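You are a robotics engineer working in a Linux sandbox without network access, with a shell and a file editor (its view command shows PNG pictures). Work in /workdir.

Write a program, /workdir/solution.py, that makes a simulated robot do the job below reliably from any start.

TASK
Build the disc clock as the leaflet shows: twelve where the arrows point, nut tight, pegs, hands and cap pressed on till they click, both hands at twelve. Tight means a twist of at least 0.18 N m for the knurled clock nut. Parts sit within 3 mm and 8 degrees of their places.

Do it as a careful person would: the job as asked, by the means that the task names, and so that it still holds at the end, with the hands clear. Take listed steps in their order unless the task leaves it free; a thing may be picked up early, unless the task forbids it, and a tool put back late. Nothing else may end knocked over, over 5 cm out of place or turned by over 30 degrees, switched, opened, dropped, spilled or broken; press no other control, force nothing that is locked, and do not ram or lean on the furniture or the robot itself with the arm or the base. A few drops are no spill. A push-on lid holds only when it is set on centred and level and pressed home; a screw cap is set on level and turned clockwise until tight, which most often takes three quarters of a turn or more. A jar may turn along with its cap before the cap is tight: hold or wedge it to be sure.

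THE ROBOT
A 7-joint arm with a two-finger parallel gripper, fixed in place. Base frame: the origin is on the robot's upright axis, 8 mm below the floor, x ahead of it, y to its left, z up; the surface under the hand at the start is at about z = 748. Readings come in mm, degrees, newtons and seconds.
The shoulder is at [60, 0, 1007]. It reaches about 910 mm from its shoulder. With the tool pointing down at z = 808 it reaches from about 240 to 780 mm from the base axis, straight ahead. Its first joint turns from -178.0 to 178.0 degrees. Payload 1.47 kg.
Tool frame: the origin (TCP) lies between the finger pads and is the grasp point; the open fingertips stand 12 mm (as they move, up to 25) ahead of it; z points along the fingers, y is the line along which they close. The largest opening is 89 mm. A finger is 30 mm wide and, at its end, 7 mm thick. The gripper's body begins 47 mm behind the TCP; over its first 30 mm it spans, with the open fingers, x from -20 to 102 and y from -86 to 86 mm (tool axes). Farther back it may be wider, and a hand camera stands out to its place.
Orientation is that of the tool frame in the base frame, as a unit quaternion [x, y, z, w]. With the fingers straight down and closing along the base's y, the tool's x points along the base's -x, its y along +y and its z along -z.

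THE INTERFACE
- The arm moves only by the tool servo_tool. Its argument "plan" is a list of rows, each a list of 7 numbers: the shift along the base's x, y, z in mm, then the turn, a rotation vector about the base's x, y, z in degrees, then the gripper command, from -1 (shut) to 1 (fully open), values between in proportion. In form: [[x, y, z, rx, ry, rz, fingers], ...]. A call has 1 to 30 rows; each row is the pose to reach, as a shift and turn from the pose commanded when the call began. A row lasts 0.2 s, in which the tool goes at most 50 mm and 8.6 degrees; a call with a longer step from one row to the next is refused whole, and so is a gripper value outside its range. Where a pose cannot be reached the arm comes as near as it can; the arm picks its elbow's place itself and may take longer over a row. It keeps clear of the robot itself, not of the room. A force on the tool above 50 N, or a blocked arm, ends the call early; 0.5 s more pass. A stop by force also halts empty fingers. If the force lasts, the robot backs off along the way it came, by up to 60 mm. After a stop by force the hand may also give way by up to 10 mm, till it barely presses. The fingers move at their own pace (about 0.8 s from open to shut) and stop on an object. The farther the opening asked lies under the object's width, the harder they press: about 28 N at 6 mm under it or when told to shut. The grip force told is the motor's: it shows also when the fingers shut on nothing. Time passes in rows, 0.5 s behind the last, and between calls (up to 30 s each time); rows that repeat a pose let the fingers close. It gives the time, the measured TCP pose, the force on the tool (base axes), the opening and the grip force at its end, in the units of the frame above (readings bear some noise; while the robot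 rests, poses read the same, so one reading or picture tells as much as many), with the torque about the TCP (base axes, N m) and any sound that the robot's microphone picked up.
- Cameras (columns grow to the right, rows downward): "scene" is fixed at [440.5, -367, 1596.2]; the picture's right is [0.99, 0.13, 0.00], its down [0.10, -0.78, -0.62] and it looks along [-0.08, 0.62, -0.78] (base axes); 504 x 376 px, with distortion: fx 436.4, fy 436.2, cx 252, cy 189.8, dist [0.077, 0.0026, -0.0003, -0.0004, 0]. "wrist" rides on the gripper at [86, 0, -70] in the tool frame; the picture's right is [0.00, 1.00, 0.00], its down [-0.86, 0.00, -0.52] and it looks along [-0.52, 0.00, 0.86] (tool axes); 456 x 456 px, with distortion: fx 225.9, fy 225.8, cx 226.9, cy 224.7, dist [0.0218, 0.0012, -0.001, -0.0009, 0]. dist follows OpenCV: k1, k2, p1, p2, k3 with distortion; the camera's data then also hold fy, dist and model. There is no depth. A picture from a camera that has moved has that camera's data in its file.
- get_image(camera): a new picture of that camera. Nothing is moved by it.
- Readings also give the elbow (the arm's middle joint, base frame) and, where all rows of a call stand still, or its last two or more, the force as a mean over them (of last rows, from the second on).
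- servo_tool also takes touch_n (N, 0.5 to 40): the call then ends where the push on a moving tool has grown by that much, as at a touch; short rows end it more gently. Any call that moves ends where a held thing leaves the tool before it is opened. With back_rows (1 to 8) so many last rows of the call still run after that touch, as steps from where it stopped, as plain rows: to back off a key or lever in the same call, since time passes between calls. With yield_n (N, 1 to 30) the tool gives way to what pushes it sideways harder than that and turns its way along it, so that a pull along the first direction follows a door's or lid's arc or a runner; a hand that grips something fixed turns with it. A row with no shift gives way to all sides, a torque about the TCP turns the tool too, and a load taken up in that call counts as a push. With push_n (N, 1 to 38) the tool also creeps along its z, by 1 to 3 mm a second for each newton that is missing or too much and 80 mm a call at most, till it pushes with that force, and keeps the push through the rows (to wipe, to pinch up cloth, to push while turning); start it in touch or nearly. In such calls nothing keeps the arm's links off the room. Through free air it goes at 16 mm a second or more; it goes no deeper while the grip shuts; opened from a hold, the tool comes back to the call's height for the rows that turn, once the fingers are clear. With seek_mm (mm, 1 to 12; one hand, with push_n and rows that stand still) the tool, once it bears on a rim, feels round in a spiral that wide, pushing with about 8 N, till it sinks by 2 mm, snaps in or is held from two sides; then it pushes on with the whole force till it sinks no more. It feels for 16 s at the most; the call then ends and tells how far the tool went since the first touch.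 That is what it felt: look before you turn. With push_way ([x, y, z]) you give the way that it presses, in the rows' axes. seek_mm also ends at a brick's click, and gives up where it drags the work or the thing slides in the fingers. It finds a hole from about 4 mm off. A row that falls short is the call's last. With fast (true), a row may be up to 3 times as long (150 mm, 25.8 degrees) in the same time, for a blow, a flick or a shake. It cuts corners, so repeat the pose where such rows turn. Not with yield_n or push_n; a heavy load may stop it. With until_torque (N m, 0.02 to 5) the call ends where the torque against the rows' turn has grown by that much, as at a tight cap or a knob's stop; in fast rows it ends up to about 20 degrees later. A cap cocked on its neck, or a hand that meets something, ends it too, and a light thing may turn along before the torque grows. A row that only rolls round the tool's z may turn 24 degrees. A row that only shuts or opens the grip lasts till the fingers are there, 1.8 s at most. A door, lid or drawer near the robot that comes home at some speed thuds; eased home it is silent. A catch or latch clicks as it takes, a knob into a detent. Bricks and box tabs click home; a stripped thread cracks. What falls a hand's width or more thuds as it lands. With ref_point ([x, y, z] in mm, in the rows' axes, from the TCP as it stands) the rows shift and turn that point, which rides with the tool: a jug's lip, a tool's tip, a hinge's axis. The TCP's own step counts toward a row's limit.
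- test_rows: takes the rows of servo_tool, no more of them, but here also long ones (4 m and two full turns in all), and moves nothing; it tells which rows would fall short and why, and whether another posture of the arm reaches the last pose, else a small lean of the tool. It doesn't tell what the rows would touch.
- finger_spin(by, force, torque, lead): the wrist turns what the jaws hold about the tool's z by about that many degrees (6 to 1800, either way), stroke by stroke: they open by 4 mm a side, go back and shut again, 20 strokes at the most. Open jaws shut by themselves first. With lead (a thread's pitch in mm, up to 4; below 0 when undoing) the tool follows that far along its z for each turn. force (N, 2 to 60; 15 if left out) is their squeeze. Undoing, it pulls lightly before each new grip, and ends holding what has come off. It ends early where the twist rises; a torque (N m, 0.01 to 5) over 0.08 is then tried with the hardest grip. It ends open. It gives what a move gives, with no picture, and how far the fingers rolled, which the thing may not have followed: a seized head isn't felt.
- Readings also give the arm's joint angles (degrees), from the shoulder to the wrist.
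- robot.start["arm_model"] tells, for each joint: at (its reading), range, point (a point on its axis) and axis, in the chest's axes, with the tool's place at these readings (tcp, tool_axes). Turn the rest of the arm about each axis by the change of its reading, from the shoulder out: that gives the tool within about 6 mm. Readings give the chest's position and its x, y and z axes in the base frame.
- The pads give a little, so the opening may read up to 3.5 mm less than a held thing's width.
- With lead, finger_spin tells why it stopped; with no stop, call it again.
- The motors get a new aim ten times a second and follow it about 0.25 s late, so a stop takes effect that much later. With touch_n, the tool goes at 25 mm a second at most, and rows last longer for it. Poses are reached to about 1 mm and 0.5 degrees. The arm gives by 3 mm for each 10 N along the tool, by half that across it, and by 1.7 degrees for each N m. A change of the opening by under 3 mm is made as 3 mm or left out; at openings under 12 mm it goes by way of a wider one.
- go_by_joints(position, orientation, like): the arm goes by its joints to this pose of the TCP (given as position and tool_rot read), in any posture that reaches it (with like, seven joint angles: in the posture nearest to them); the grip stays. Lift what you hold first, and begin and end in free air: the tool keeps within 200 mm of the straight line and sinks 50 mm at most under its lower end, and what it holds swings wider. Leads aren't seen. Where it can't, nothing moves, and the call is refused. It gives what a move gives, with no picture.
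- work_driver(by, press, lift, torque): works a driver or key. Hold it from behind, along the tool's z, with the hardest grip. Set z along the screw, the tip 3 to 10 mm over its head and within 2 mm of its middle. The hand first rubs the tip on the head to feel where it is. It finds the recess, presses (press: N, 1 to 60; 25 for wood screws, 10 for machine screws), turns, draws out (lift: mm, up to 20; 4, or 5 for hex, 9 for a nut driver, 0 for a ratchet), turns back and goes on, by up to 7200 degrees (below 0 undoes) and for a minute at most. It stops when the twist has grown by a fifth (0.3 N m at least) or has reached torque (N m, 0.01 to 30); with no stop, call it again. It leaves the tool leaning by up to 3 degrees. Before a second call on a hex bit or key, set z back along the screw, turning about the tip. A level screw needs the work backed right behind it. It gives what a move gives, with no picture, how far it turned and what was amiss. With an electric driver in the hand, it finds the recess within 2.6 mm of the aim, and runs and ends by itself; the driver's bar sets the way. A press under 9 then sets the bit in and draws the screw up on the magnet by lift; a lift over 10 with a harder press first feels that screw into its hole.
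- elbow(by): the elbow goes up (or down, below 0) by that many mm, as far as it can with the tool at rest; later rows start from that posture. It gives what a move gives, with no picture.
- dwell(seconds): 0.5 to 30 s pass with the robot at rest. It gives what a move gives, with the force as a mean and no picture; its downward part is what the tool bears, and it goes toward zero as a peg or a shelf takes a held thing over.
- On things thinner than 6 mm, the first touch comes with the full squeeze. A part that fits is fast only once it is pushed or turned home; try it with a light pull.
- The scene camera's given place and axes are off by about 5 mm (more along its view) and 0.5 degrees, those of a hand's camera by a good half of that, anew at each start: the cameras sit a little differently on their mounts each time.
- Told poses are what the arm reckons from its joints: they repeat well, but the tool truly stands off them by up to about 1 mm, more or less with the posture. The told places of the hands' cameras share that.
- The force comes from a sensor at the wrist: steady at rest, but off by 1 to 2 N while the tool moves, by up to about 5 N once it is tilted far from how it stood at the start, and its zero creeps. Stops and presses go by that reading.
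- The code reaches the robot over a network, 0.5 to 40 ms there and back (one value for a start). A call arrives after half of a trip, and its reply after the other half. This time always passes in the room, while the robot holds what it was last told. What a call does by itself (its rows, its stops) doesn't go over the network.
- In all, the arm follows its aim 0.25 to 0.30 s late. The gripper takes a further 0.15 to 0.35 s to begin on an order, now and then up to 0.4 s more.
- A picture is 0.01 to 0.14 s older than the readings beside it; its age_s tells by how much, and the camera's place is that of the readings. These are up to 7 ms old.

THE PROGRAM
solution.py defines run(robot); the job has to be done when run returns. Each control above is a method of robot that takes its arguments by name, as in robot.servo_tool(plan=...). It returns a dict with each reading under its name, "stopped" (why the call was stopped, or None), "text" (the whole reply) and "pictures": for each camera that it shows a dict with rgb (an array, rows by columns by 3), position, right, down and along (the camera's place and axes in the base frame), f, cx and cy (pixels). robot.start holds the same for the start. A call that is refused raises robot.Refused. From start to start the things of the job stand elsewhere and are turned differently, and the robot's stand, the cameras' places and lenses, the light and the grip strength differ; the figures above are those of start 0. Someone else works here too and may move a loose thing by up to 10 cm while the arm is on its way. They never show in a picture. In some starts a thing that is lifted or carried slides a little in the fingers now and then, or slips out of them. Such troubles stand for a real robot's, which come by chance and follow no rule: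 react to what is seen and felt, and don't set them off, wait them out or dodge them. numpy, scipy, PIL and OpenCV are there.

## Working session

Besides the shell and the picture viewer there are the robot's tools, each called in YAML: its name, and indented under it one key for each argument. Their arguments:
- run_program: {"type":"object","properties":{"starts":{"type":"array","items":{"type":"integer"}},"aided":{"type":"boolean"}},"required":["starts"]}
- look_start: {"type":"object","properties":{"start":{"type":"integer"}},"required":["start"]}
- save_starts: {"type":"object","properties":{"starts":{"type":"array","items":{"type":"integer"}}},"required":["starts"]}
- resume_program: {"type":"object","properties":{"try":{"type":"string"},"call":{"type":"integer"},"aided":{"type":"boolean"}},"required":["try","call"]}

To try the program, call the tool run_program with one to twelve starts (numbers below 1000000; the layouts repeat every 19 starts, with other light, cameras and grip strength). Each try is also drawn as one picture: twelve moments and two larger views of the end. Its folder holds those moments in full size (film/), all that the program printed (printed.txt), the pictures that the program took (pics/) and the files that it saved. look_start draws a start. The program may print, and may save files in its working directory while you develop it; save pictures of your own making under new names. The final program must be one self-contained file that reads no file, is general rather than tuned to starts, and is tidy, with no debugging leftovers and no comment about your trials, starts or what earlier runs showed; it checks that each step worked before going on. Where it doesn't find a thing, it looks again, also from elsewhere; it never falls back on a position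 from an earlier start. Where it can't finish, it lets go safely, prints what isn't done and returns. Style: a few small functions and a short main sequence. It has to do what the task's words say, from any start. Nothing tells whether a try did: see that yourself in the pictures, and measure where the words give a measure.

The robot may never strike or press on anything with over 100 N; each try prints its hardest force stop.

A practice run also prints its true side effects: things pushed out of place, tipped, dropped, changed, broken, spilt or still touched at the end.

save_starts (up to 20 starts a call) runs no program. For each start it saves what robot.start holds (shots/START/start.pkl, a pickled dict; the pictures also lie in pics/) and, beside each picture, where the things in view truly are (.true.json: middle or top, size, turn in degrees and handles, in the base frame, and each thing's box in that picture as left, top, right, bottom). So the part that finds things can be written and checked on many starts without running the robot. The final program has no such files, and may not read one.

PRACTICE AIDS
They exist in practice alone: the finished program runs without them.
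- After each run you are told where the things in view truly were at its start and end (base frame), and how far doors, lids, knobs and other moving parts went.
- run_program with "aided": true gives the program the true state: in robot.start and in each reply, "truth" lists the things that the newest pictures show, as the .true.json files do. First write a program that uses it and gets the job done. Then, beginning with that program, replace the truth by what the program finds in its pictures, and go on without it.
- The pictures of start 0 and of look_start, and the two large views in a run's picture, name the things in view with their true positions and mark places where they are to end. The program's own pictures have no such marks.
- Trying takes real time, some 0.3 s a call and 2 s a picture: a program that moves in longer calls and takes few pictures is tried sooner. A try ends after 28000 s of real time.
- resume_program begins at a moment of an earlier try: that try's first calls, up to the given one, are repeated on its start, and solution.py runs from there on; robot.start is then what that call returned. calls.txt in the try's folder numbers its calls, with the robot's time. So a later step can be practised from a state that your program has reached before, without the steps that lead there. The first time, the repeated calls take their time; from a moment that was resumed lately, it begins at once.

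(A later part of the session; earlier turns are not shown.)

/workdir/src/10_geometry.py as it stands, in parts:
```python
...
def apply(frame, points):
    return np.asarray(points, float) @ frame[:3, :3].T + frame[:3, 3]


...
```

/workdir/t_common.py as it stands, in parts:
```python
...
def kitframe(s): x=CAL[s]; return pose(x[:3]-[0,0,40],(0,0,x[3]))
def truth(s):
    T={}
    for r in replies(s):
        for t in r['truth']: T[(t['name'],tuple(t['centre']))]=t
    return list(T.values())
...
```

```bash
cd /workdir; for f in mk.py L dev/spy.py dev/x0.py dev/x1.py dev/x2.py dev/x3.py t_common.py t_survey.py dev/e3.py mont.py tab.py; do echo "### $f"; cat $f; done
```

```text
### mk.py
import sys,glob,pickle,base64
# mk.py exp.py : src + spy + survey results + experiment
s=''.join(open(f).read() for f in sorted(glob.glob('src/*.py')))+open('dev/spy.py').read()
SV={}
for k in range(1,20):
    st=pickle.load(open(f'shots/{k}/start.pkl','rb')); SV[tuple(st['position'])]=(k,)+pickle.load(open(f'data/sv{k}.pk','rb'))+(st['arm_model'],)
s+=f'SV=pickle.loads(base64.b64decode({base64.b64encode(pickle.dumps(SV))!r}))\n'
open('solution.py','w').write(s+''.join(open(f).read() for f in sys.argv[1:]))
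### L
#!/bin/bash
for d in $(ls -d runs/* | tail -${1:-1}); do echo $d; grep -v ' image$' $d/log.txt | sed 's/; the commanded pose.*//'; tail -8 $d/printed.txt; done
### dev/spy.py
import pickle, time, base64, traceback
np.set_printoptions(suppress=True,linewidth=200,precision=1)
LOG=open('log.txt','w')
def log(*a): print(*a,file=LOG,flush=True)
class Spy:
    SKIP=('time','position','tool_rot','wrist_','width','gripper_force','joint','elbow','chest','truth','mean force')
    def __init__(s,robot): s.r=robot; s.start=robot.start; s.Refused=robot.Refused; s.n=0; s.K=np.eye(4); s.last=robot.start
    def __getattr__(s,name):
        def f(**kw):
            s.n+=1
            a={k:(len(v) if k=='plan' else np.round(v,1).tolist() if k in('push_way','like') else v) for k,v in kw.items() if k not in('position','orientation')}
            try: r=getattr(s.r,name)(**kw)
            except s.Refused as e: log(f'#{s.n}',name,a,'REFUSED',e); raise
            if name=='get_image':
                r['reading']={k:v for k,v in s.last.items() if k not in('pictures','truth')}; pickle.dump(r,open(f'im_{s.n:04d}.pkl','wb')); log(f'#{s.n} image')
            elif 'position' in r:
                s.last=r
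                log(f'#{s.n}',name[:5],a or '',f"t{r['time']:.0f}",apply(s.K,r['position']),'F',s.K[:3,:3]@r['wrist_force'],'w',r['width'],'q',np.round(r['joint angles']).astype(int)[[2,6]],s.near(r),' | '.join(l for l in r['text'].split('\n') if not l.startswith(s.SKIP)))
            else: log(f'#{s.n}',name,r['text'])
            return r
        return f
    def near(s,r):
        if not r.get('truth'): return ''
        T=pose(r['position'],Rotation.from_quat(r['tool_rot']).as_rotvec(degrees=True)); tip=apply(T,[0,0,22])
        t=min(r['truth'],key=lambda t:norm(t['centre']-tip)-(15 if 'hand' in t['name'] else 0))
        if norm(t['centre']-tip)>70: return ''
        return f"<{t['name'][6:11]} {apply(s.K,t['centre'])} in{apply(inv(T),t['centre'])} tilt {t['tilt']}/{180-tilt_of(T):.0f}>"
### dev/x0.py
def setup(robot,k=None):
    global R,arm,face,res,KF,cam
    R=Spy(robot)
    k,mount,wood,face,res,model=SV[tuple(robot.start['position'])] if k is None else [v for v in SV.values() if v[0]==k][0]
    R.start=dict(R.start,arm_model=model); arm=Arm(R); arm.opening=R.start['width']
    KF=face@shifted(z=-25)@turned(z=-90); R.K=inv(KF); cam=Camera(mount,wood)
def tr(name,camera='scene'):
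    r=R.get_image(camera=camera); o=[]
    for t in r['truth']:
        if name in t['name'] and norm((t['centre']-arm.pose[:3,3])[:2])<(35 if 'peg' in name else 500): log('   ',t['name'],apply(R.K,t['centre']),round(wrapped(t['yaw']-bearing(KF[:,0]))),t['tilt'],np.array(t['foot_top_z'])-KF[2,3]); o.append(t)
    return o
def scoop(F,az,tilt,depth,w,lift):
    """lower pad lies on the bottom edge of F, raised by lift"""
    return F@turned(z=az)@shifted(100,0,lift)@turned(y=-90-tilt)@shifted(w/2,0,depth-tip_of(w))@turned(z=SIDE)
def look():
    p=R.get_image(camera='wrist')['pictures']['wrist']; T=arm.pose; w=arm.reading['width']; tip=tip_of(w)
    return View(cam,p,[apply(T,np.vstack([lattice([-16,16],[s*w/2,s*(w/2+7)],tip),lattice([-16,16],[s*w/2,s*(w/2+45)],-45)])) for s in (-1,1)]+[apply(T,lattice([-20,24],[-60,60],[-47,-70]))])

def viewpose(t,dist,yaw,lean=0,off=25):
    T=pointing(yaw,lean); d=np.array([-np.sin(np.radians(off)),0,np.cos(np.radians(off))])
    return placed(T,t-apply(T,[86,0,-70]+d*dist))
def az_of(p): return bearing(p-arm.shoulder)
NAMES={'red peg':'red peg','brown peg':'brown peg','centre disc':'centre disc','nut':'nut','cap':'cap','hour hand':'hour','minute hand':'minute'}
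def locate(shape,guess,loose=[6,6,3,3,3,10],d=150,lean=0):
    V=[]; c=apply(guess,shape.middle)
    for dy in (-60,50):
        arm.move(viewpose(c,d,az_of(c)+dy,lean),rest=2); V.append(look())
    T,m=fit(shape,guess,V,loose,(12,8,5,3,2)); log('located',shape.name,(R.K@T)[:3,3],round(tilt_of(T)),bearing((R.K@T)[:,0]).round(1),round(m,2)); return T
def inhand(shape,held):
    T,m=fit(shape,arm.pose@held,[look()],[2,.5,.5,1,2,2],(8,5,3,2),axes=arm.pose); h=inv(arm.pose)@T; log('inhand',step_between(held,h),m); return h
def settle(T,n=3):
    for k in range(n):
        e=step_between(arm.pose,T); log('   err',np.round(e*100))
        if norm(e[:3])<.2: break
        arm.move(T,rest=2)
def fine(held,target):
    T=arm.pose; foot=apply(T@held,[0,0,0]); r=foot-T[:3,3]; e=(target-foot)*[1,1,0]
    return placed(turned(*np.degrees(np.cross(r,e)/(r@r)))@T,T[:3,3])
HOLE=Shape('hole','dark',[circle(4.7,0)])
### dev/x1.py
def run(robot):
    global SIDE
    setup(robot); az=130; SIDE=-90
    seat=res['jig']@shifted(z=30)
    pre=shifted(z=120)@scoop(face,az,28,-20,30,0)
    arm.grip(34); arm.jump(pre,arm.postures(pre)[0])
    A=scoop(face,az,31,23,34,-1.5); out=(face@turned(z=az))[:3,0]
    arm.move(pose(out*45)@A,rest=2); tr('face')
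    arm.move(A,step=8,rest=2); tr('face')
    arm.move(scoop(face,az,30,23,34,4),pose(-out*3)@scoop(face,az,10,23,20,29),opening=[34,20],step=4,rest=2); tr('face')
    arm.grip(0); tr('face')
    arm.move(scoop(face,az,0,23,15,70),step=10,rest=2); tr('face')
    held=inv(scoop(face,az,0,23,15,0))@face
    T,m=fit(FACE,arm.pose@held,[look()],[8,8,1,1,1,0],(12,8,5,3,2)); log('fit',apply(R.K@T,[0,0,7.5]),tilt_of(T),m); held=inv(arm.pose)@T
    arm.move(shifted(z=62)@seat@inv(held),step=20,rest=3); tr('face')
    T,m=fit(FACE,arm.pose@held,[look()],[8,8,1,1,1,0],(12,8,5,3,2)); log('fit',apply(R.K@T,[0,0,7.5]),tilt_of(T),m); held=inv(arm.pose)@T
    log(apply(R.K,seat[:3,3]))
    arm.move(shifted(z=50)@seat@inv(held),step=20,rest=3); tr('face')
    arm.move(shifted(z=22)@seat@inv(held),step=2,rest=2,touch_n=3); tr('face'); tr('face','wrist')
    T=arm.pose@held; h=(inv(seat)@T)[2,3]; d=100-norm((inv(held)@shifted(z=25))[:2,3]); log(h,d)
    if h>35: return
    arm.move(scoop(seat,az,3,d,20,h),opening=20,rest=3); tr('face'); tr('face','wrist')
    for k in range(1,5):
        arm.move(scoop(seat,az,3+k*6,d,20+3*k,h-(h+1)*k/4),opening=20+3*k,step=2,rest=1); tr('face')
    tr('face','wrist')
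    arm.move(arm.pose@shifted(z=-5),pose(out*50+[0,0,5])@arm.pose,step=5); tr('face')
    arm.move(shifted(z=60)@arm.pose);tr('face','wrist')
### dev/x2.py
def run(robot):
  setup(robot,3); import io; global LOG
  F=KF@pose((254.5,-.2,30.7),(0,0,88.1))
  for shape,k,x,mode in ((BROWN_PEG,1,475,0),(BROWN_PEG,3,525,0),(BROWN_PEG,5,575,1)):
    goal=F@turned(z=30*k)@shifted(83,0,15)
    arm.move(shifted(z=40)@arm.pose)
    P=locate(shape,KF@pose((x,-77,6)),[6,6,3,0,0,0])
    G=placed(pointing(az_of(P[:3,3])),P[:3,3])@shifted(z=-25-8)
    arm.move(shifted(z=25)@G,G,opening=32,rest=2,step=20); arm.grip(0); G=arm.pose
    held=inv(G)@P; held[1,3]=0
    S=placed(P,goal[:3,3])@inv(held)
    arm.move(shifted(z=80)@G,shifted(z=50)@S,shifted(z=20)@S,rest=2)
    H,m=fit(HOLE,goal,[look()],[3,3,0,0,0,0],(8,5,3,2)); log('hole',(R.K@H)[:3,3],m); S=placed(P,H[:3,3])@inv(held)
    keep=LOG; at=lambda:(inv(placed(S,H[:3,3]))@arm.pose@held)[:3,3]
    arm.move(shifted(z=6)@S,step=6,rest=1); arm.move(S@shifted(0,0,-1.5),step=3,rest=1); log(at())
    for f in ((2,4,6,8,10,12,6,2,1,12,15,18,21,1) if not mode else (25,1)):
        LOG=io.StringIO(); arm.move(arm.pose,rest=5,push_n=f,yield_n=1); LOG=keep
        log(f,at(),R.last['wrist_force'],'snap' in R.last['text'],R.near(R.last))
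    arm.grip(32); arm.move(shifted(z=40)@arm.pose,rest=2)
### dev/x3.py
def run(robot):
    setup(robot,3); arm.grip(89)
    for xy,ys in (((500,60),(-90,0,90)),((0,0),(-90,0,90)),((255,0),(-90,0,90))):
      c=apply(KF,[*xy,14 if xy[0]!=255 else 60])
      for yaw in ys:
        T=viewpose(c,160 if xy[0] else 200,bearing(KF[:,1])+yaw,0,30)
        if yaw==-90: arm.move(shifted(z=50)@arm.pose); arm.jump(shifted(z=40)@T,arm.postures(T)[0])
        arm.move(T,rest=2); look()
### t_common.py
import glob,pickle,time,sys
for f in sorted(glob.glob('src/*.py')): exec(compile(open(f).read(),f,'exec'))
np.set_printoptions(suppress=True,linewidth=200,precision=2)
CAL=pickle.load(open('cal0.pkl','rb'))
def replies(s,pat=''): return [pickle.load(open(f,'rb')) for f in sorted(glob.glob(f'data/{s}/*{pat}.pkl'))]
TC=np.eye(4); TC[:3,:3]=np.array([[0,1,0],[-.8559,0,-.5171],[-.5171,0,.8559]]).T; TC[:3,3]=[86,-.6,-70.1]
def mkview(cam,p,w=89):
    v=View(cam,p); T=v.told@inv(TC); tip=np.sqrt(55**2-(w/2-9)**2)-30
    return View(cam,p,[apply(T,np.vstack([lattice([-16,16],[s*w/2,s*(w/2+7)],tip),lattice([-16,16],[s*w/2,s*(w/2+45)],-45)])) for s in (-1,1)]+[apply(T,lattice([-20,24],[-60,60],[-47,-70]))])
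def views(cam,s,pat=''): return [mkview(cam,r['pictures']['wrist']) for r in replies(s,pat)]
def kitframe(s): x=CAL[s]; return pose(x[:3]-[0,0,40],(0,0,x[3]))
def truth(s):
    T={}
    for r in replies(s):
        for t in r['truth']: T[(t['name'],tuple(t['centre']))]=t
    return list(T.values())
def draw(view,items,centre=None,half=40,sc=3,colour=None):
    im=view.lens['rgb'][:,:,::-1] if colour is None else np.dstack([(view.likeness(colour)*127+128).astype('u1')]*3)
    im=cv2.resize(im,None,fx=sc,fy=sc,interpolation=cv2.INTER_CUBIC)
    for sh,T in items:
        for u in view.pixels(outline(sh,T,view)[0]): cv2.circle(im,tuple(int(round(a)) for a in (u+.5)*sc-.5),0 if sc<3 else 1,(255,255,0),-1)
    if centre is None: return im
    u=np.clip(view.pixels(centre),0,455)*sc; return cv2.getRectSubPix(im,(int(2*half*sc),)*2,(int(u[0]),int(u[1])))
def sheet(ims,cols,f='v/a.png'):
    ims=ims+[0*ims[0]]*(-len(ims)%cols); cv2.imwrite(f,np.vstack([np.hstack(ims[i:i+cols]) for i in range(0,len(ims),cols)]))
def rview(cam,run,n):
    r=pickle.load(open(glob.glob(f'runs/{run:03d}*/im_{n:04d}.pkl')[0] if isinstance(run,int) else f'runs/{run}/im_{n:04d}.pkl','rb')); v=mkview(cam,r['pictures']['wrist'],r['reading']['width']); v.r=r; return v
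### t_survey.py
exec(open('t_common.py').read())
out={}
for s in map(int,sys.argv[1:]):
    t=time.time(); cam=Camera(np.eye(4),np.array([.13,.25])); V=views(cam,s,'survey'); K=inv(kitframe(s))
    W=list(wooden_things(V,np.array([400,50,760.])))
    c=[best_fit(DIAL,[pose(m,(0,0,a)) for a in (0,10,20)],[v],[20,20,30,0,0,10],(8,6,4,3,2)) for m,sd,a,v in W if abs(sd-205).max()<30]
    face,m0=max(c,key=lambda r:r[1])
    F=views(cam,s,'face')
    face,m1=fit(DIAL,face,F+V,[20,20,30,0,0,10],(12,10,8,5,3,2,2),calibrate=True); face=toward_twelve(face,F)
    cam.wood=np.median([np.median(sample(v.chroma,v.pixels(apply(face,lattice(range(-60,61,3),range(-60,61,3),15)))),0) for v in F],0)
    z=face[2,3]-25; V=views(cam,s,'survey')
    W=list(wooden_things(V,np.array([400,50,z+12])))
    Z=views(cam,s,'zone')+views(cam,s,'tray'); J=views(cam,s,'jig')
    o=f'{s} {m0:.2f} {m1:.2f} {(K@face)[:3,3]} {bearing((K@face)[:,0]):.1f} mount {step_between(np.eye(4),cam.mount)-CAL[s][5:]}\n  '; res={}
    for sh in (JIG,PEG_BOARD,TRAY):
        size=np.ptp(sh.corners,axis=0)[:2]
        T,m=best_fit(sh,[pose([*m[:2],z],(0,0,a)) for m,sd,a,v in W if abs(sd-size).max()<28],V,[20,20,0,0,0,10],(8,5,3,2))
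        if T is None: o+=f' NO {sh.name}'; continue
        T,m2=fit(sh,T,Z+J,[5,5,2,0,0,3])
        if sh is JIG: T,m2=best_fit(ARROWS,[T@turned(z=a) for a in (0,90,180,270)],J,[3,3,3,0,0,2],(5,3,2,2))
        o+=f' {sh.name} {m:.2f} {m2:.2f} {(K@T)[:3,3]} {bearing((K@T)[:,0]):.1f}'; res[sh.name]=T
    print(o,round(time.time()-t,1)); out[s]=(cam.mount,cam.wood,face,res)
    pickle.dump(out[s],open(f'data/sv{s}.pk','wb'))
### dev/e3.py
CAM=np.array([86,0,-70.])
def tool(yaw,tilt=0): return rz(yaw)*ry(-tilt)*rx(180)   # camera toward yaw; tilt>0 swings the fingers toward yaw
def azim(p): return np.degrees(np.arctan2(p[1],p[0]-60))
def view(t,dist,yaw,tilt=0,off=20):
    R=tool(yaw,tilt); d=np.array([-np.sin(np.radians(off)),0,np.cos(np.radians(off))])
    return t-R.apply(CAM+d*dist),R
def run(robot):
    a=Arm(robot); K=Kin(robot.start)
    T=robot.start['truth']
    f=[t for t in T if t['name']=='clock face'][0]
    F=rz(f['yaw']); O=np.array([*f['centre'][:2],f['foot_top_z'][0]-25]); Y=f['yaw']+90
    W=lambda x,y,z: O+F.apply([x,y,z])
    for k,az in enumerate([-25,15,55]):
        p=np.array([60,0,1130])+rz(az).apply([360,0,0]); R=tool(az,25)
        if k==0: a.r=robot.go_by_joints(position=p.tolist(),orientation=R.as_quat().tolist(),like=K.solve(p,R)[0].tolist()); a.p,a.R=p,R
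        a.move(p,R,hold=2); a.snap('survey')
    c=W(0,0,40)
    for dy,tilt,d in [(-120,0,210),(-40,0,210),(40,0,210),(120,0,210),(90,30,220),(0,-15,220),(0,40,220)]:
        a.move(*view(c,d,azim(c)+dy,tilt),hold=2); a.snap('face')
    c=W(250,0,45)
    for dy in [0,90]:
        a.move(*view(c,180,azim(c)+dy,0,30),hold=2); a.snap('jig')
    for x,y in [(330,-100),(400,50),(620,50),(600,-110)]:
        c=W(x,y,0); a.move(*view(c,270,azim(c),22,22),hold=2); a.snap('zone')
    c=W(500,85,10)
    for dy in [-90,0,90]:
        a.move(*view(c,180,Y+dy,0,28),hold=2); a.snap('tray')
    c=W(520,100,10); a.move(*view(c,125,Y+110,0,25),hold=2); a.snap('close')
    a.move(a.p+[0,0,70])
    L=[t for t in T if 'peg' in t['name'] and t['tilt']>0]; L=L[:1]+L[-2:]
    for t in L:
        c=np.array(t['centre'])
        for dy in [60,-60]:
            a.move(*view(c,175,azim(c)+dy,0,32),hold=2); a.snap('peg')
### mont.py
import sys,cv2,numpy as np,pickle
def load(f):
    if f.endswith('.pkl'):
        r=pickle.load(open(f,'rb')); return list(r['pictures'].values())[0]['rgb'][:,:,::-1].copy()
    return cv2.imread(f)
out,cols,sc=sys.argv[1],int(sys.argv[2]),float(sys.argv[3])
fs=sys.argv[4:]; crop=None
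if ',' in fs[0]: crop=list(map(int,fs[0].split(','))); fs=fs[1:]
ims=[]
for f in fs:
    im=load(f)
    if crop: im=im[crop[1]:crop[3],crop[0]:crop[2]]
    im=cv2.resize(im,None,fx=sc,fy=sc,interpolation=cv2.INTER_CUBIC if sc>=1 else cv2.INTER_AREA)
    cv2.putText(im,f.split('/')[-1][:-4],(2,12),0,.45,(0,255,255),1); ims.append(im)
h=max(i.shape[0] for i in ims); w=max(i.shape[1] for i in ims)
rows=-(-len(ims)//cols); M=np.zeros((rows*h,cols*w,3),np.uint8)
for k,i in enumerate(ims): M[k//cols*h:k//cols*h+i.shape[0],k%cols*w:k%cols*w+i.shape[1]]=i
cv2.imwrite(out,M)
### tab.py
import json,pickle,numpy as np
for s in range(20):
    d=pickle.load(open(f'shots/{s}/start.pkl','rb'))
    T={}
    for c in ['scene','wrist']:
        for t in json.load(open(f'shots/{s}/pics/000_{c}.true.json'))['things']:
            T[(t['name'],tuple(t.get('centre',t.get('top'))))]=t
    f=[t for t in T.values() if t['name']=='clock face'][0]
    a=np.radians(f['yaw']); R=np.array([[np.cos(a),np.sin(a)],[-np.sin(a),np.cos(a)]])
    loc=lambda p: np.round(R@(np.array(p[:2])-f['centre'][:2]))
    print('==',s,'face',f['centre'],f['yaw'],'tcp',d['position'],d['tool_rot'],'chest',d['chest position'],'shoulder loc',loc([60,0]),'j',d['joint angles'])
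    w=d['pictures']['wrist']; print('   wrist',w['f'],w['rgb'].shape,np.round(w['position']-d['position']),w['along'], 'scene f',d['pictures']['scene']['f'])
    print('   ','; '.join(f"{t['name'].replace('small ','').replace('large ','').replace(' peg','')} {loc(t['centre']).astype(int).tolist()} z{t['centre'][2]:.0f} y{(t['yaw']-f['yaw']+180)%360-180:.0f} t{t['tilt']}" for t in T.values() if t is not f))
```

View /workdir/start0/pics/000_scene.png

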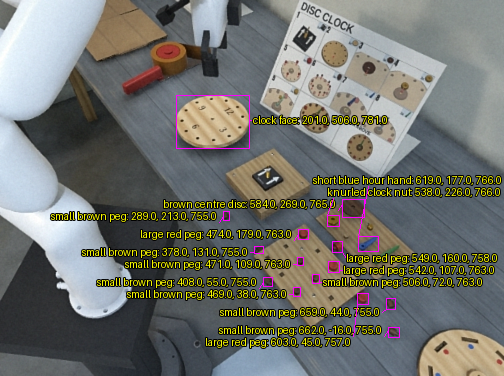

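```bash
cd /workdir; cat > t_list.py <<'E'
exec(open('t_common.py').read())
for s in range(1,20):
    K=inv(kitframe(s)); o=[]
    for t in truth(s):
        p=apply(K,t['centre'])
        n=t['name']
        if 'face' in n: continue
        n={'small brown peg':'b','large red peg':'R'}.get(n,n.split()[-2][:3]+n.split()[-1][:3])
        o.append(f"{n}({p[0]:.0f},{p[1]:.0f},{p[2]:.0f})"+(f"t{t['tilt']}" if t['tilt'] else ''))
    print(s,' '.join(sorted(o)))
print(truth(3)[0])
E
python t_list.py
```

```text
1 R(424,-24,14) R(474,-23,14) R(525,-24,14) R(665,2,8) b(424,-74,14) b(430,-160,6)t90 b(475,-74,14) b(483,-185,6)t90 b(524,-73,14) b(525,-124,14) b(649,-88,6)t90 b(676,-145,6)t90 cendis(434,119,16) clonut(448,56,15)t28 houhan(525,81,17)
2 R(282,-130,10) R(475,-25,15) R(542,22,10) R(575,-25,15) b(386,-94,7)t90 b(425,-75,15) b(475,-125,15) b(475,-75,15) b(499,-189,7)t90 b(525,-75,15) b(575,-177,7)t90 b(575,-75,15) cendis(435,117,17) clonut(445,51,17)t38 houhan(526,79,18)
3 R(427,17,10)t90 R(475,-22,15) R(525,-22,15) R(575,-22,15) b(247,-119,7)t90 b(294,-126,7)t90 b(368,-167,7)t90 b(475,-73,15) b(526,-122,15) b(526,-72,15) b(576,-73,15) b(624,-113,7)t90 cendis(434,119,17) clonut(435,56,18) houhan(527,92,18)
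4 R(364,14,9) R(475,-25,14) R(525,-25,14) R(659,14,9) b(254,-137,7)t90 b(376,-37,7)t90 b(475,-125,14) b(475,-75,14) b(513,-160,7)t90 b(525,-75,14) b(635,-120,7)t90 b(678,-25,7)t90 cendis(439,119,17) clonut(440,52,18) houhan(530,93,17)
5 R(431,9,9) R(475,-24,15) R(525,-24,15) R(575,-24,15) b(231,-170,7)t90 b(301,-131,7)t90 b(475,-75,15) b(476,-124,15) b(513,-160,7)t90 b(526,-75,15) b(575,-75,15) b(576,-124,15) cendis(437,117,17) clonut(435,56,18) houhan(528,82,17)
6 R(374,15,10) R(475,-27,15) R(510,15,10) R(647,10,10) b(279,-140,7)t90 b(369,-131,7)t90 b(475,-77,15) b(480,-164,7)t90 b(525,-77,15) b(529,-166,7)t90 b(607,-142,7)t90 b(615,-46,7)t90 cendis(436,115,17) clonut(436,53,18) houhan(538,74,13)t38
7 R(432,9,9) R(475,-25,15) R(542,16,9) R(589,26,13)t144 b(322,-126,7)t90 b(425,-75,15) b(475,-75,15) b(481,-163,7)t90 b(525,-125,15) b(525,-75,15) b(646,42,7)t90 b(670,-74,7)t90 cendis(426,117,17) clonut(435,54,18) houhan(525,79,18)
8 R(350,-43,9) R(476,-27,15) R(531,7,9) R(635,14,9) b(319,-152,7)t90 b(379,-143,7)t90 b(474,-128,15) b(475,-77,15) b(496,-190,7)t90 b(525,-78,15) b(612,-59,7)t90 b(659,-111,7)t90 cendis(436,115,17) clonut(435,52,18) houhan(537,78,13)t38
9 R(357,85,9) R(475,-21,14) R(526,-20,14) R(576,-20,14) b(269,-122,7)t90 b(372,-27,7)t90 b(456,-189,7)t90 b(476,-71,14) b(526,-71,14) b(527,-121,14) b(563,-162,7)t90 b(618,31,7)t90 cendis(435,120,17) clonut(441,60,18) houhan(527,84,17) minhan(570,95,17) spicap(493,76,11)
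10 R(425,-26,15) R(469,14,9) R(525,-25,15) R(571,10,9) b(281,-131,7)t90 b(332,-171,7)t90 b(425,-75,15) b(469,-187,7)t90 b(475,-75,15) b(525,-75,15) b(640,79,7)t90 b(649,-161,7)t90 cendis(441,115,17) clonut(435,54,18) houhan(540,102,9)
11 R(282,-117,10) R(374,-106,10) R(526,-24,15) R(576,-24,15) b(367,22,8)t90 b(432,-157,8)t90 b(475,-74,15) b(485,-157,8)t90 b(525,-74,15) b(533,-158,8)t90 b(575,-74,15) b(576,-124,15) cendis(438,123,18) clonut(445,59,17)t36 houhan(539,104,10)
12 R(366,46,9) R(475,-26,14) R(525,-26,14) R(665,92,9) b(305,-161,6)t90 b(352,-137,6)t90 b(475,-126,14) b(475,-76,14) b(525,-126,14) b(526,-76,14) b(630,-153,6)t90 b(694,5,6)t90 cendis(431,120,16) clonut(437,55,17) houhan(526,77,17)
13 R(360,-91,9) R(476,-21,15) R(527,-21,15) R(557,23,9) b(426,-155,7)t90 b(426,-72,15) b(477,-72,15) b(510,-160,7)t90 b(527,-121,15) b(528,-71,15) b(632,14,7)t90 b(698,-139,7)t90 cendis(436,120,17) clonut(436,58,18) houhan(540,104,9)
14 R(354,106,9) R(475,-25,14) R(525,-24,14) R(632,17,9)t180 b(348,-99,6)t90 b(393,-51,9)t180 b(475,-74,14) b(504,-164,6)t90 b(525,-124,14) b(525,-74,14) b(611,-101,6)t90 b(696,-38,6)t90 cendis(433,117,16) clonut(436,55,17) houhan(538,79,12)t38
15 R(425,-25,15) R(455,12,9) R(526,-25,15) R(659,-144,9) b(394,-144,7)t90 b(425,-75,15) b(475,-125,15) b(475,-76,15) b(525,-75,15) b(555,-164,7)t90 b(575,-75,15) b(636,33,7)t90 cendis(439,108,17) clonut(435,53,18) houhan(535,97,13)t54
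16 R(365,-21,9) R(483,19,9) R(527,17,9) R(634,-38,9)t180 b(388,-121,7)t90 b(425,-77,15) b(474,-127,15) b(475,-77,15) b(525,-127,15) b(525,-77,15) b(574,-78,15) b(675,-161,7)t90 cendis(435,115,17) clonut(434,56,18) houhan(526,77,17)
17 R(425,-25,14) R(475,-25,14) R(537,9,9) R(630,-77,9) b(417,-185,6)t90 b(426,-75,14) b(476,-75,14) b(525,-126,14) b(526,-76,14) b(552,-164,6)t90 b(637,-156,6)t90 b(672,-120,6)t90 cendis(438,110,16) clonut(436,54,17) houhan(537,85,12)t39
18 R(385,2,10)t90 R(501,11,9) R(554,6,9)t43 R(594,15,10)t90 b(325,-121,7)t90 b(368,-105,7)t90 b(474,-173,7)t90 b(475,-76,15) b(525,-76,15) b(533,-185,7)t90 b(575,-76,15) b(592,-179,7)t90 cendis(435,112,17) clonut(435,53,18) houhan(536,78,13)t46
19 R(426,-24,15) R(491,18,10)t90 R(525,-24,15) R(612,-22,9) b(274,-136,7)t90 b(395,-127,7)t90 b(471,-157,7)t90 b(475,-74,15) b(525,-124,15) b(526,-74,15) b(651,19,7)t90 b(696,-20,7)t90 cendis(435,118,17) clonut(435,55,18) houhan(526,80,17)
{'name': 'clock face', 'centre': [295.0, 503.0, 765.0], 'size': [200.0, 200.0, 15.0], 'yaw': -39.0, 'tilt': 0, 'foot_top_z': [757.0, 772.0]}
```

```bash
cd /workdir; python mont.py v/a.png 4 1 data/18/*zone.pkl data/14/*zone.pkl
```

```text
(no output)
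```

View /workdir/v/a.png

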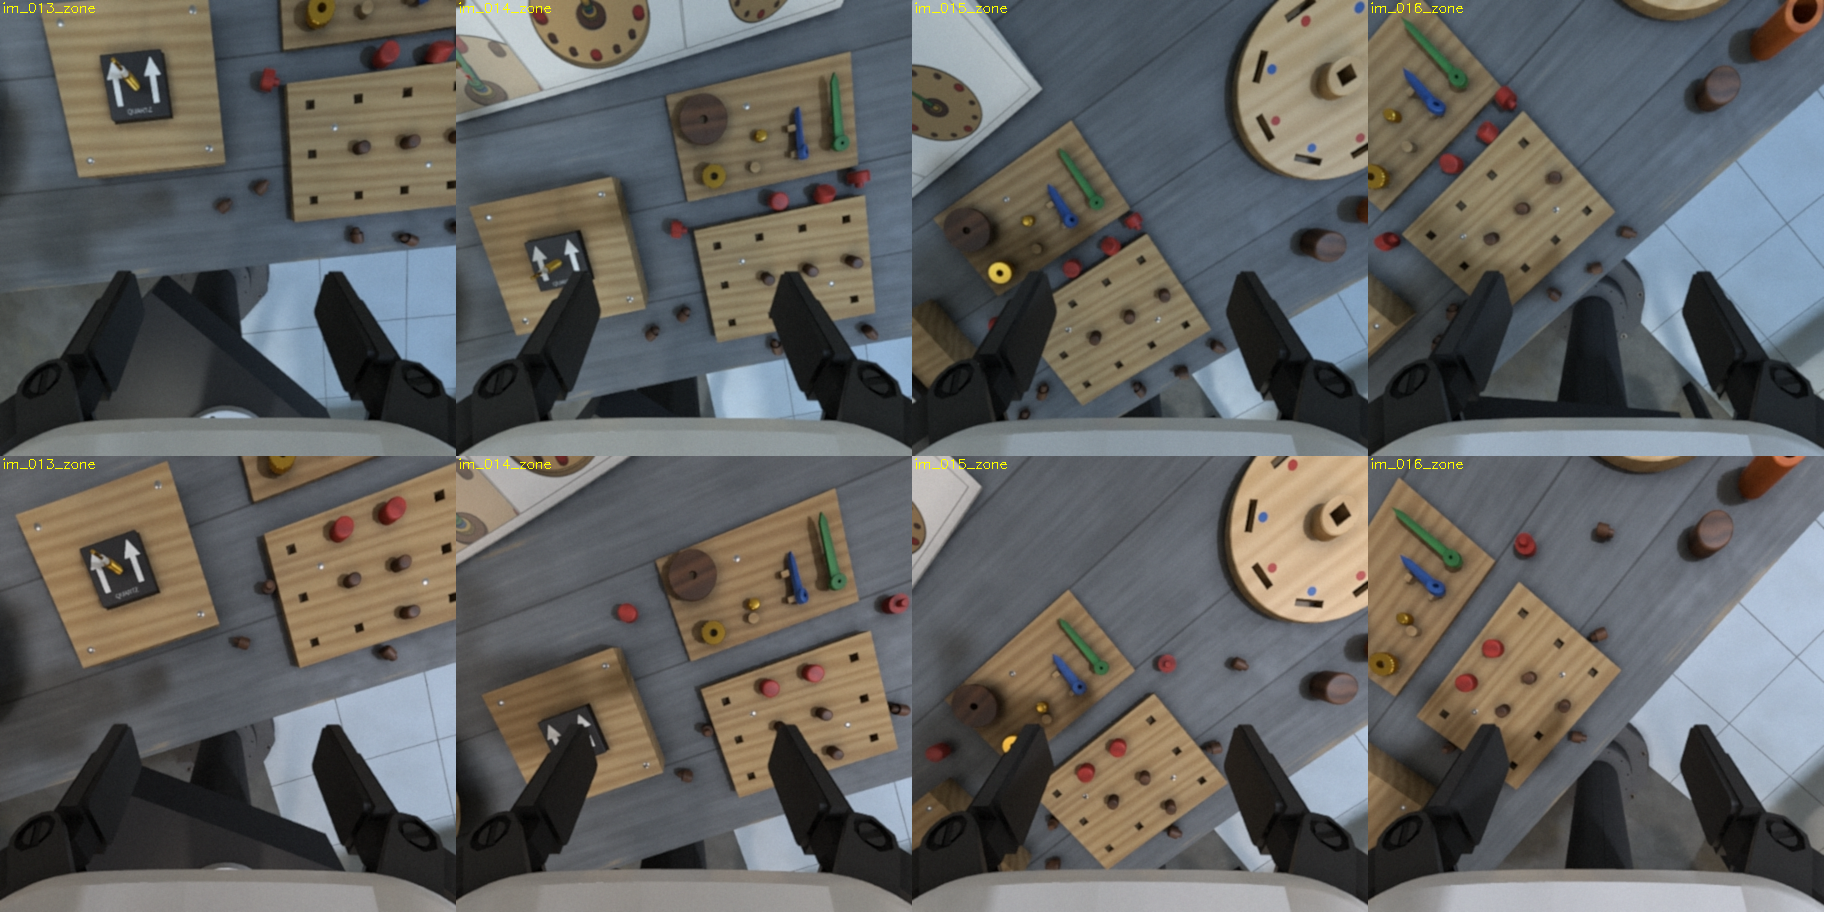

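```bash
cd /workdir; ls runs; grep -h -o 'the commanded pose.*' runs/*/log.txt | cut -c1-150 | sort | uniq -c | sort -rn | head -5; grep -v ' image$' runs/012*/log.txt | tail -62 | cut -c1-260; grep -h -B1 'go_by' runs/021*/log.txt | cut -c1-200
```

```text
002_start0
003_start0
004_start5
005_start0
006_start1
006_start2
006_start3
006_start4
006_start5
006_start6
006_start7
006_start8
006_start9
007_start10
007_start11
007_start12
007_start13
007_start14
007_start15
007_start16
007_start17
007_start18
007_start19
008_start1
009_start1
009_start3
010_start3
011_start3
012_start3
013_start3
014_start3
015_start3
016_start3
017_start3
018_start3
019_start3
020_start3
021_start3
     18 the commanded pose now lies on the row's line, as far along as the tool got
     15 the commanded pose is now the measured one
    small brown peg [216.1  73.7  58. ] -1 7 [48. 68.]
goal [215.4  73.1  39.8]
#68 servo {'plan': 6, 'touch_n': 3} t335 [215.9  71.2  78.1] F [-0.4 -1.1  1.1] w 13.4 q [41 36  3 93 -1 48 29] stopped in row 5: the force on the tool changed by as much as was asked; the commanded pose now lies on the row's line, as far along as the tool got
    small brown peg [216.7  72.9  55. ] -1 6 [45. 65.]
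#70 servo {'plan': 4, 'push_n': 30, 'seek_mm': 3} t346 [212.1  69.5  72.1] F [-0.4 -1.1  1.6] w 13.4 q [42 36  3 94 -2 47 31] the tool went since the first touch: [-4.0, 0.9, -5.8] | stopped in row 4: it sank and bears again, or is held from two sides; the com
    small brown peg [213.   71.2  52. ] -2 2 [43. 61.]
#72 servo {'plan': 3} t348 [212.2  70.   71.7] F [-1.6 -0.6  1.9] w 25.6 q [41 36  3 94 -2 47 31] 
#73 servo {'plan': 2} t349 [215.8  71.8 132.2] F [-0.7 -0.1 -0.5] w 25.6 q [41 32  3 91 -2 55 30] 
    small brown peg [212.8  69.8  53. ] -3 11 [42. 64.]
#75 servo {'plan': 1} t350 [215.5  71.2 171.6] F [-0.7 -0.4 -0.4] w 25.6 q [41 29  3 89 -2 60 30] 
#76 servo {'plan': 10} t352 [489.4  75.8  75.3] F [-0.4 -0.1 -0.3] w 25.6 q [ 34  55 -15  65  -2  56  68] 
#78 servo {'plan': 16} t356 [539.2  36.6  75. ] F [-0.3 -0.3 -0.1] w 25.6 q [ -3  52  23  73  -7  49 -54] 
located hour hand [525.9  69.5  14. ] 1 84.5 0.91
    short blue hour hand [527.3  88.7  18. ] -6 0 [14. 21.]
#81 servo {'plan': 4} t358 [525.3  64.3  63.9] F [-0.4 -0.3 -0.1] w 29.4 q [  7  54  14  69  -7  47 -26] 
#82 servo {'plan': 4} t359 [525.6  64.7  38.3] F [-0.9 -0.8 -0.3] w 29.4 q [  8  56  14  69  -7  45 -26] 
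   err [-37. -10.  23. -22.  -4.   4.]
#83 servo {'plan': 3} t360 [525.5  64.7  38.3] F [-0.7 -0.4 -0.3] w 29.4 q [  8  56  13  69  -8  45 -26] 
#84 servo {'plan': 3} t362 [525.6  64.7  38.3] F [-0.4 -0.6 -0.2] w 16.0 q [  8  56  13  69  -8  45 -26] 
#85 servo {'plan': 7} t364 [389.4  31.8 128.9] F [-0.2  0.2 -0.8] w 16.0 q [ 12  29  16 100  -6  40 -16] 
inhand [ 0.3  0.2 -0.  -0.1  0.3  0.5] 0.8727511090265974
#87 servo {'plan': 4} t365 [255.2  -5.3 136.3] F [-0.4 -0.3 -0.1] w 16.0 q [ 18  16  20 119  -7  36  -7] 
#88 servo {'plan': 3} t366 [253.3  -4.7 110.1] F [-0.5 -0.4 -0.4] w 16.0 q [ 19  18  19 120  -9  32  -5] 
   err [ 51. -55.  -9.   7. -13.   8.]
#89 servo {'plan': 3} t368 [254.7  -4.8 109.9] F [-0.7 -0.4 -0.4] w 16.0 q [ 19  18  19 120  -9  32  -6] 
   err [-49.  45.  11.   1.  37. -41.]
#90 servo {'plan': 3} t369 [253.4  -4.6 109.9] F [-0.6 -0.6 -0.4] w 16.0 q [ 19  18  20 120  -8  32  -6] 
   err [ 41. -55.  11. -45. -12.  15.]
#91 servo {'plan': 3} t370 [254.1  -5.3 109.8] F [-0.7 -0.3 -0.6] w 16.0 q [ 19  18  19 120  -8  32  -5] 
    short blue hour hand [254.7  18.8  89. ] -2 1 [85. 93.]
goal [254.5  -0.2  61.7]
#93 servo {'plan': 14, 'touch_n': 3} t373 [254.5  -4.9  90.4] F [-0.5 -0.4 -0.8] w 16.0 q [ 20  21  18 120 -10  30  -4] stopped in row 12: the force on the tool changed by as much as was asked; the commanded pose now lies on the row's line, as far along as the
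    short blue hour hand [255.5  19.4  70. ] -2 1 [65. 74.]
#95 servo {'plan': 4, 'push_n': 30, 'seek_mm': 3} t385 [255.4  -4.7  86.5] F [-1.  -1.5  1.5] w 16.0 q [ 19  21  19 121 -10  29  -5] the tool went since the first touch: [0.2, -1.0, -4.3] | stopped in row 4: it sank and bears again, or is held from two sides; 
    short blue hour hand [256.1  18.6  66. ] -2 1 [63. 70.]
#97 servo {'plan': 3} t387 [255.7  -4.   85.2] F [-0.9 -0.3 -0.5] w 28.2 q [ 19  22  19 121 -10  28  -5] 
#98 servo {'plan': 2} t388 [253.4  -4.7 145.8] F [-0.2 -0.7 -1. ] w 28.2 q [ 18  14  21 119  -6  37  -7] 
    short blue hour hand [255.5  19.4  65. ] -2 6 [58. 71.]
#100 servo {'plan': 1} t388 [254.3  -4.9 186.1] F [-0.7 -1.2 -0.5] w 28.2 q [ 17  11  22 116  -4  43  -9] 
#101 servo {'plan': 14} t392 [532.5  85.9  75.3] F [-0.7 -0.4 -0.6] w 28.2 q [25 65 -6 45 -8 65 70] 
#103 servo {'plan': 16} t396 [582.4  43.3  74.5] F [-0.6 -0.6 -0.5] w 28.2 q [ -5  61  28  58 -13  56 -51] 
located minute hand [572.3  58.5  13.9] 2 89.9 0.8
#106 servo {'plan': 3} t397 [572.5  53.8  64.6] F [-0.1 -0.6 -0.9] w 31.4 q [  1  61  22  58 -14  54 -33] 
#107 servo {'plan': 4} t399 [572.   53.2  37.4] F [-0.1 -0.8 -0.1] w 31.4 q [  1  63  21  58 -14  51 -33] 
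   err [ 30. -17. 101.  -3.  15.  26.]
#108 servo {'plan': 3} t400 [572.3  53.1  38.7] F [-0.4 -0.7 -0.4] w 31.4 q [  1  64  21  57 -14  53 -34] 
#109 servo {'plan': 3} t402 [572.3  53.1  38.7] F [-0.6 -0.7 -0.6] w 16.0 q [  1  64  21  57 -14  53 -34] 
#110 servo {'plan': 7} t404 [413.2  26.1 129.3] F [-0.5 -0.4 -0.4] w 16.0 q [  0  32  27  98 -12  43 -20] 
inhand [-1.2 -0.5  1.9  0.   4.   0.6] 0.7453205805847359
#112 servo {'plan': 4} t405 [253.9  -2.5 146.7] F [-0.1 -0.6 -0.2] w 16.0 q [ 10  18  30 114 -13  44  -2] 
#113 servo {'plan': 3} t406 [255.1  -2.3 121.2] F [-0.3 -0.5 -0.4] w 16.0 q [ 11  21  29 115 -15  41  -1] 
   err [-72.  53. -27.  -2.  11.  15.]
#114 servo {'plan': 3} t408 [253.9  -2.4 121. ] F [-0.6 -0.7 -0.3] w 16.0 q [ 11  21  29 114 -15  41  -2] 
   err [ 28. -17.  -7.   9. -33. -38.]
#115 servo {'plan': 3} t409 [254.5  -1.5 121.1] F [-0.1 -0.6 -0.1] w 16.0 q [ 11  21  29 115 -15  41  -1] 
   err [-72. -47. -17.  -2.  11.  15.]
#116 servo {'plan': 3} t410 [254.5  -3.  121.1] F [-0.4 -0.7 -0.2] w 16.0 q [ 11  21  29 115 -15  41  -1] 
goal [254.5  -0.2  69.7]
#118 servo {'plan': 14, 'touch_n': 3} t413 [254.8  -2.7 103.3] F [-0.3 -0.6 -0.4] w 16.0 q [ 12  23  28 116 -16  38   0] stopped in row 11: the force on the tool changed by as much as was asked; the commanded pose now lies on the row's line, as far along as th
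#120 servo {'plan': 4, 'push_n': 30, 'seek_mm': 3} t416 [253.9  -1.8  91.8] F [-0.4 -2.4  1.7] w 16.0 q [ 12  24  27 116 -18  37   1] the tool went since the first touch: [-0.2, 1.0, -11.7] | heard: snap | stopped in row 4: it sank and bears again, or is held 
#122 servo {'plan': 3} t418 [254.2  -1.5  90.9] F [-0.6 -0.5 -0.3] w 28.2 q [ 13  24  27 115 -18  37   1] 
#123 servo {'plan': 2} t419 [254.   -2.1 156.9] F [-0.4 -0.8 -0.6] w 28.2 q [ 10  17  30 113 -12  46  -3] 
#2 servo {'plan': 2} t423 [255.6  -0.9 202.9] F [-0.3 -0.6 -0.3] w 88.3 q [32 -5]  
#3 go_by {'like': [19.8, 56.9, 0.0, 56.0, -0.0, 67.1, 59.2]} t425 [494.   60.1 122.8] F [ 0.1 -0.7  0.3] w 88.3 q [ 0 59]  
--
#10 servo {'plan': 2} t434 [505.7  59.9 133. ] F [-0.4 -0.5  0. ] w 88.3 q [  28 -113]  
#11 go_by {'like': [63.5, 23.1, 0.0, 106.6, 0.0, 50.2, 102.9]} t439 [ 13.5  -0.1 157.5] F [-0.  -0.  -0.1] w 88.3 q [  3 104]  
--
#18 servo {'plan': 2} t448 [-14.1  -0.5 166.8] F [-1.  -1.  -0.4] w 88.3 q [ 34 -64]  
#19 go_by {'like': [38.9, 21.7, 0.0, 106.7, -0.0, 51.6, 78.3]} t452 [249.5   0.1 168.6] F [-0.7 -0.2 -0.5] w 88.3 q [-2 78]  
```

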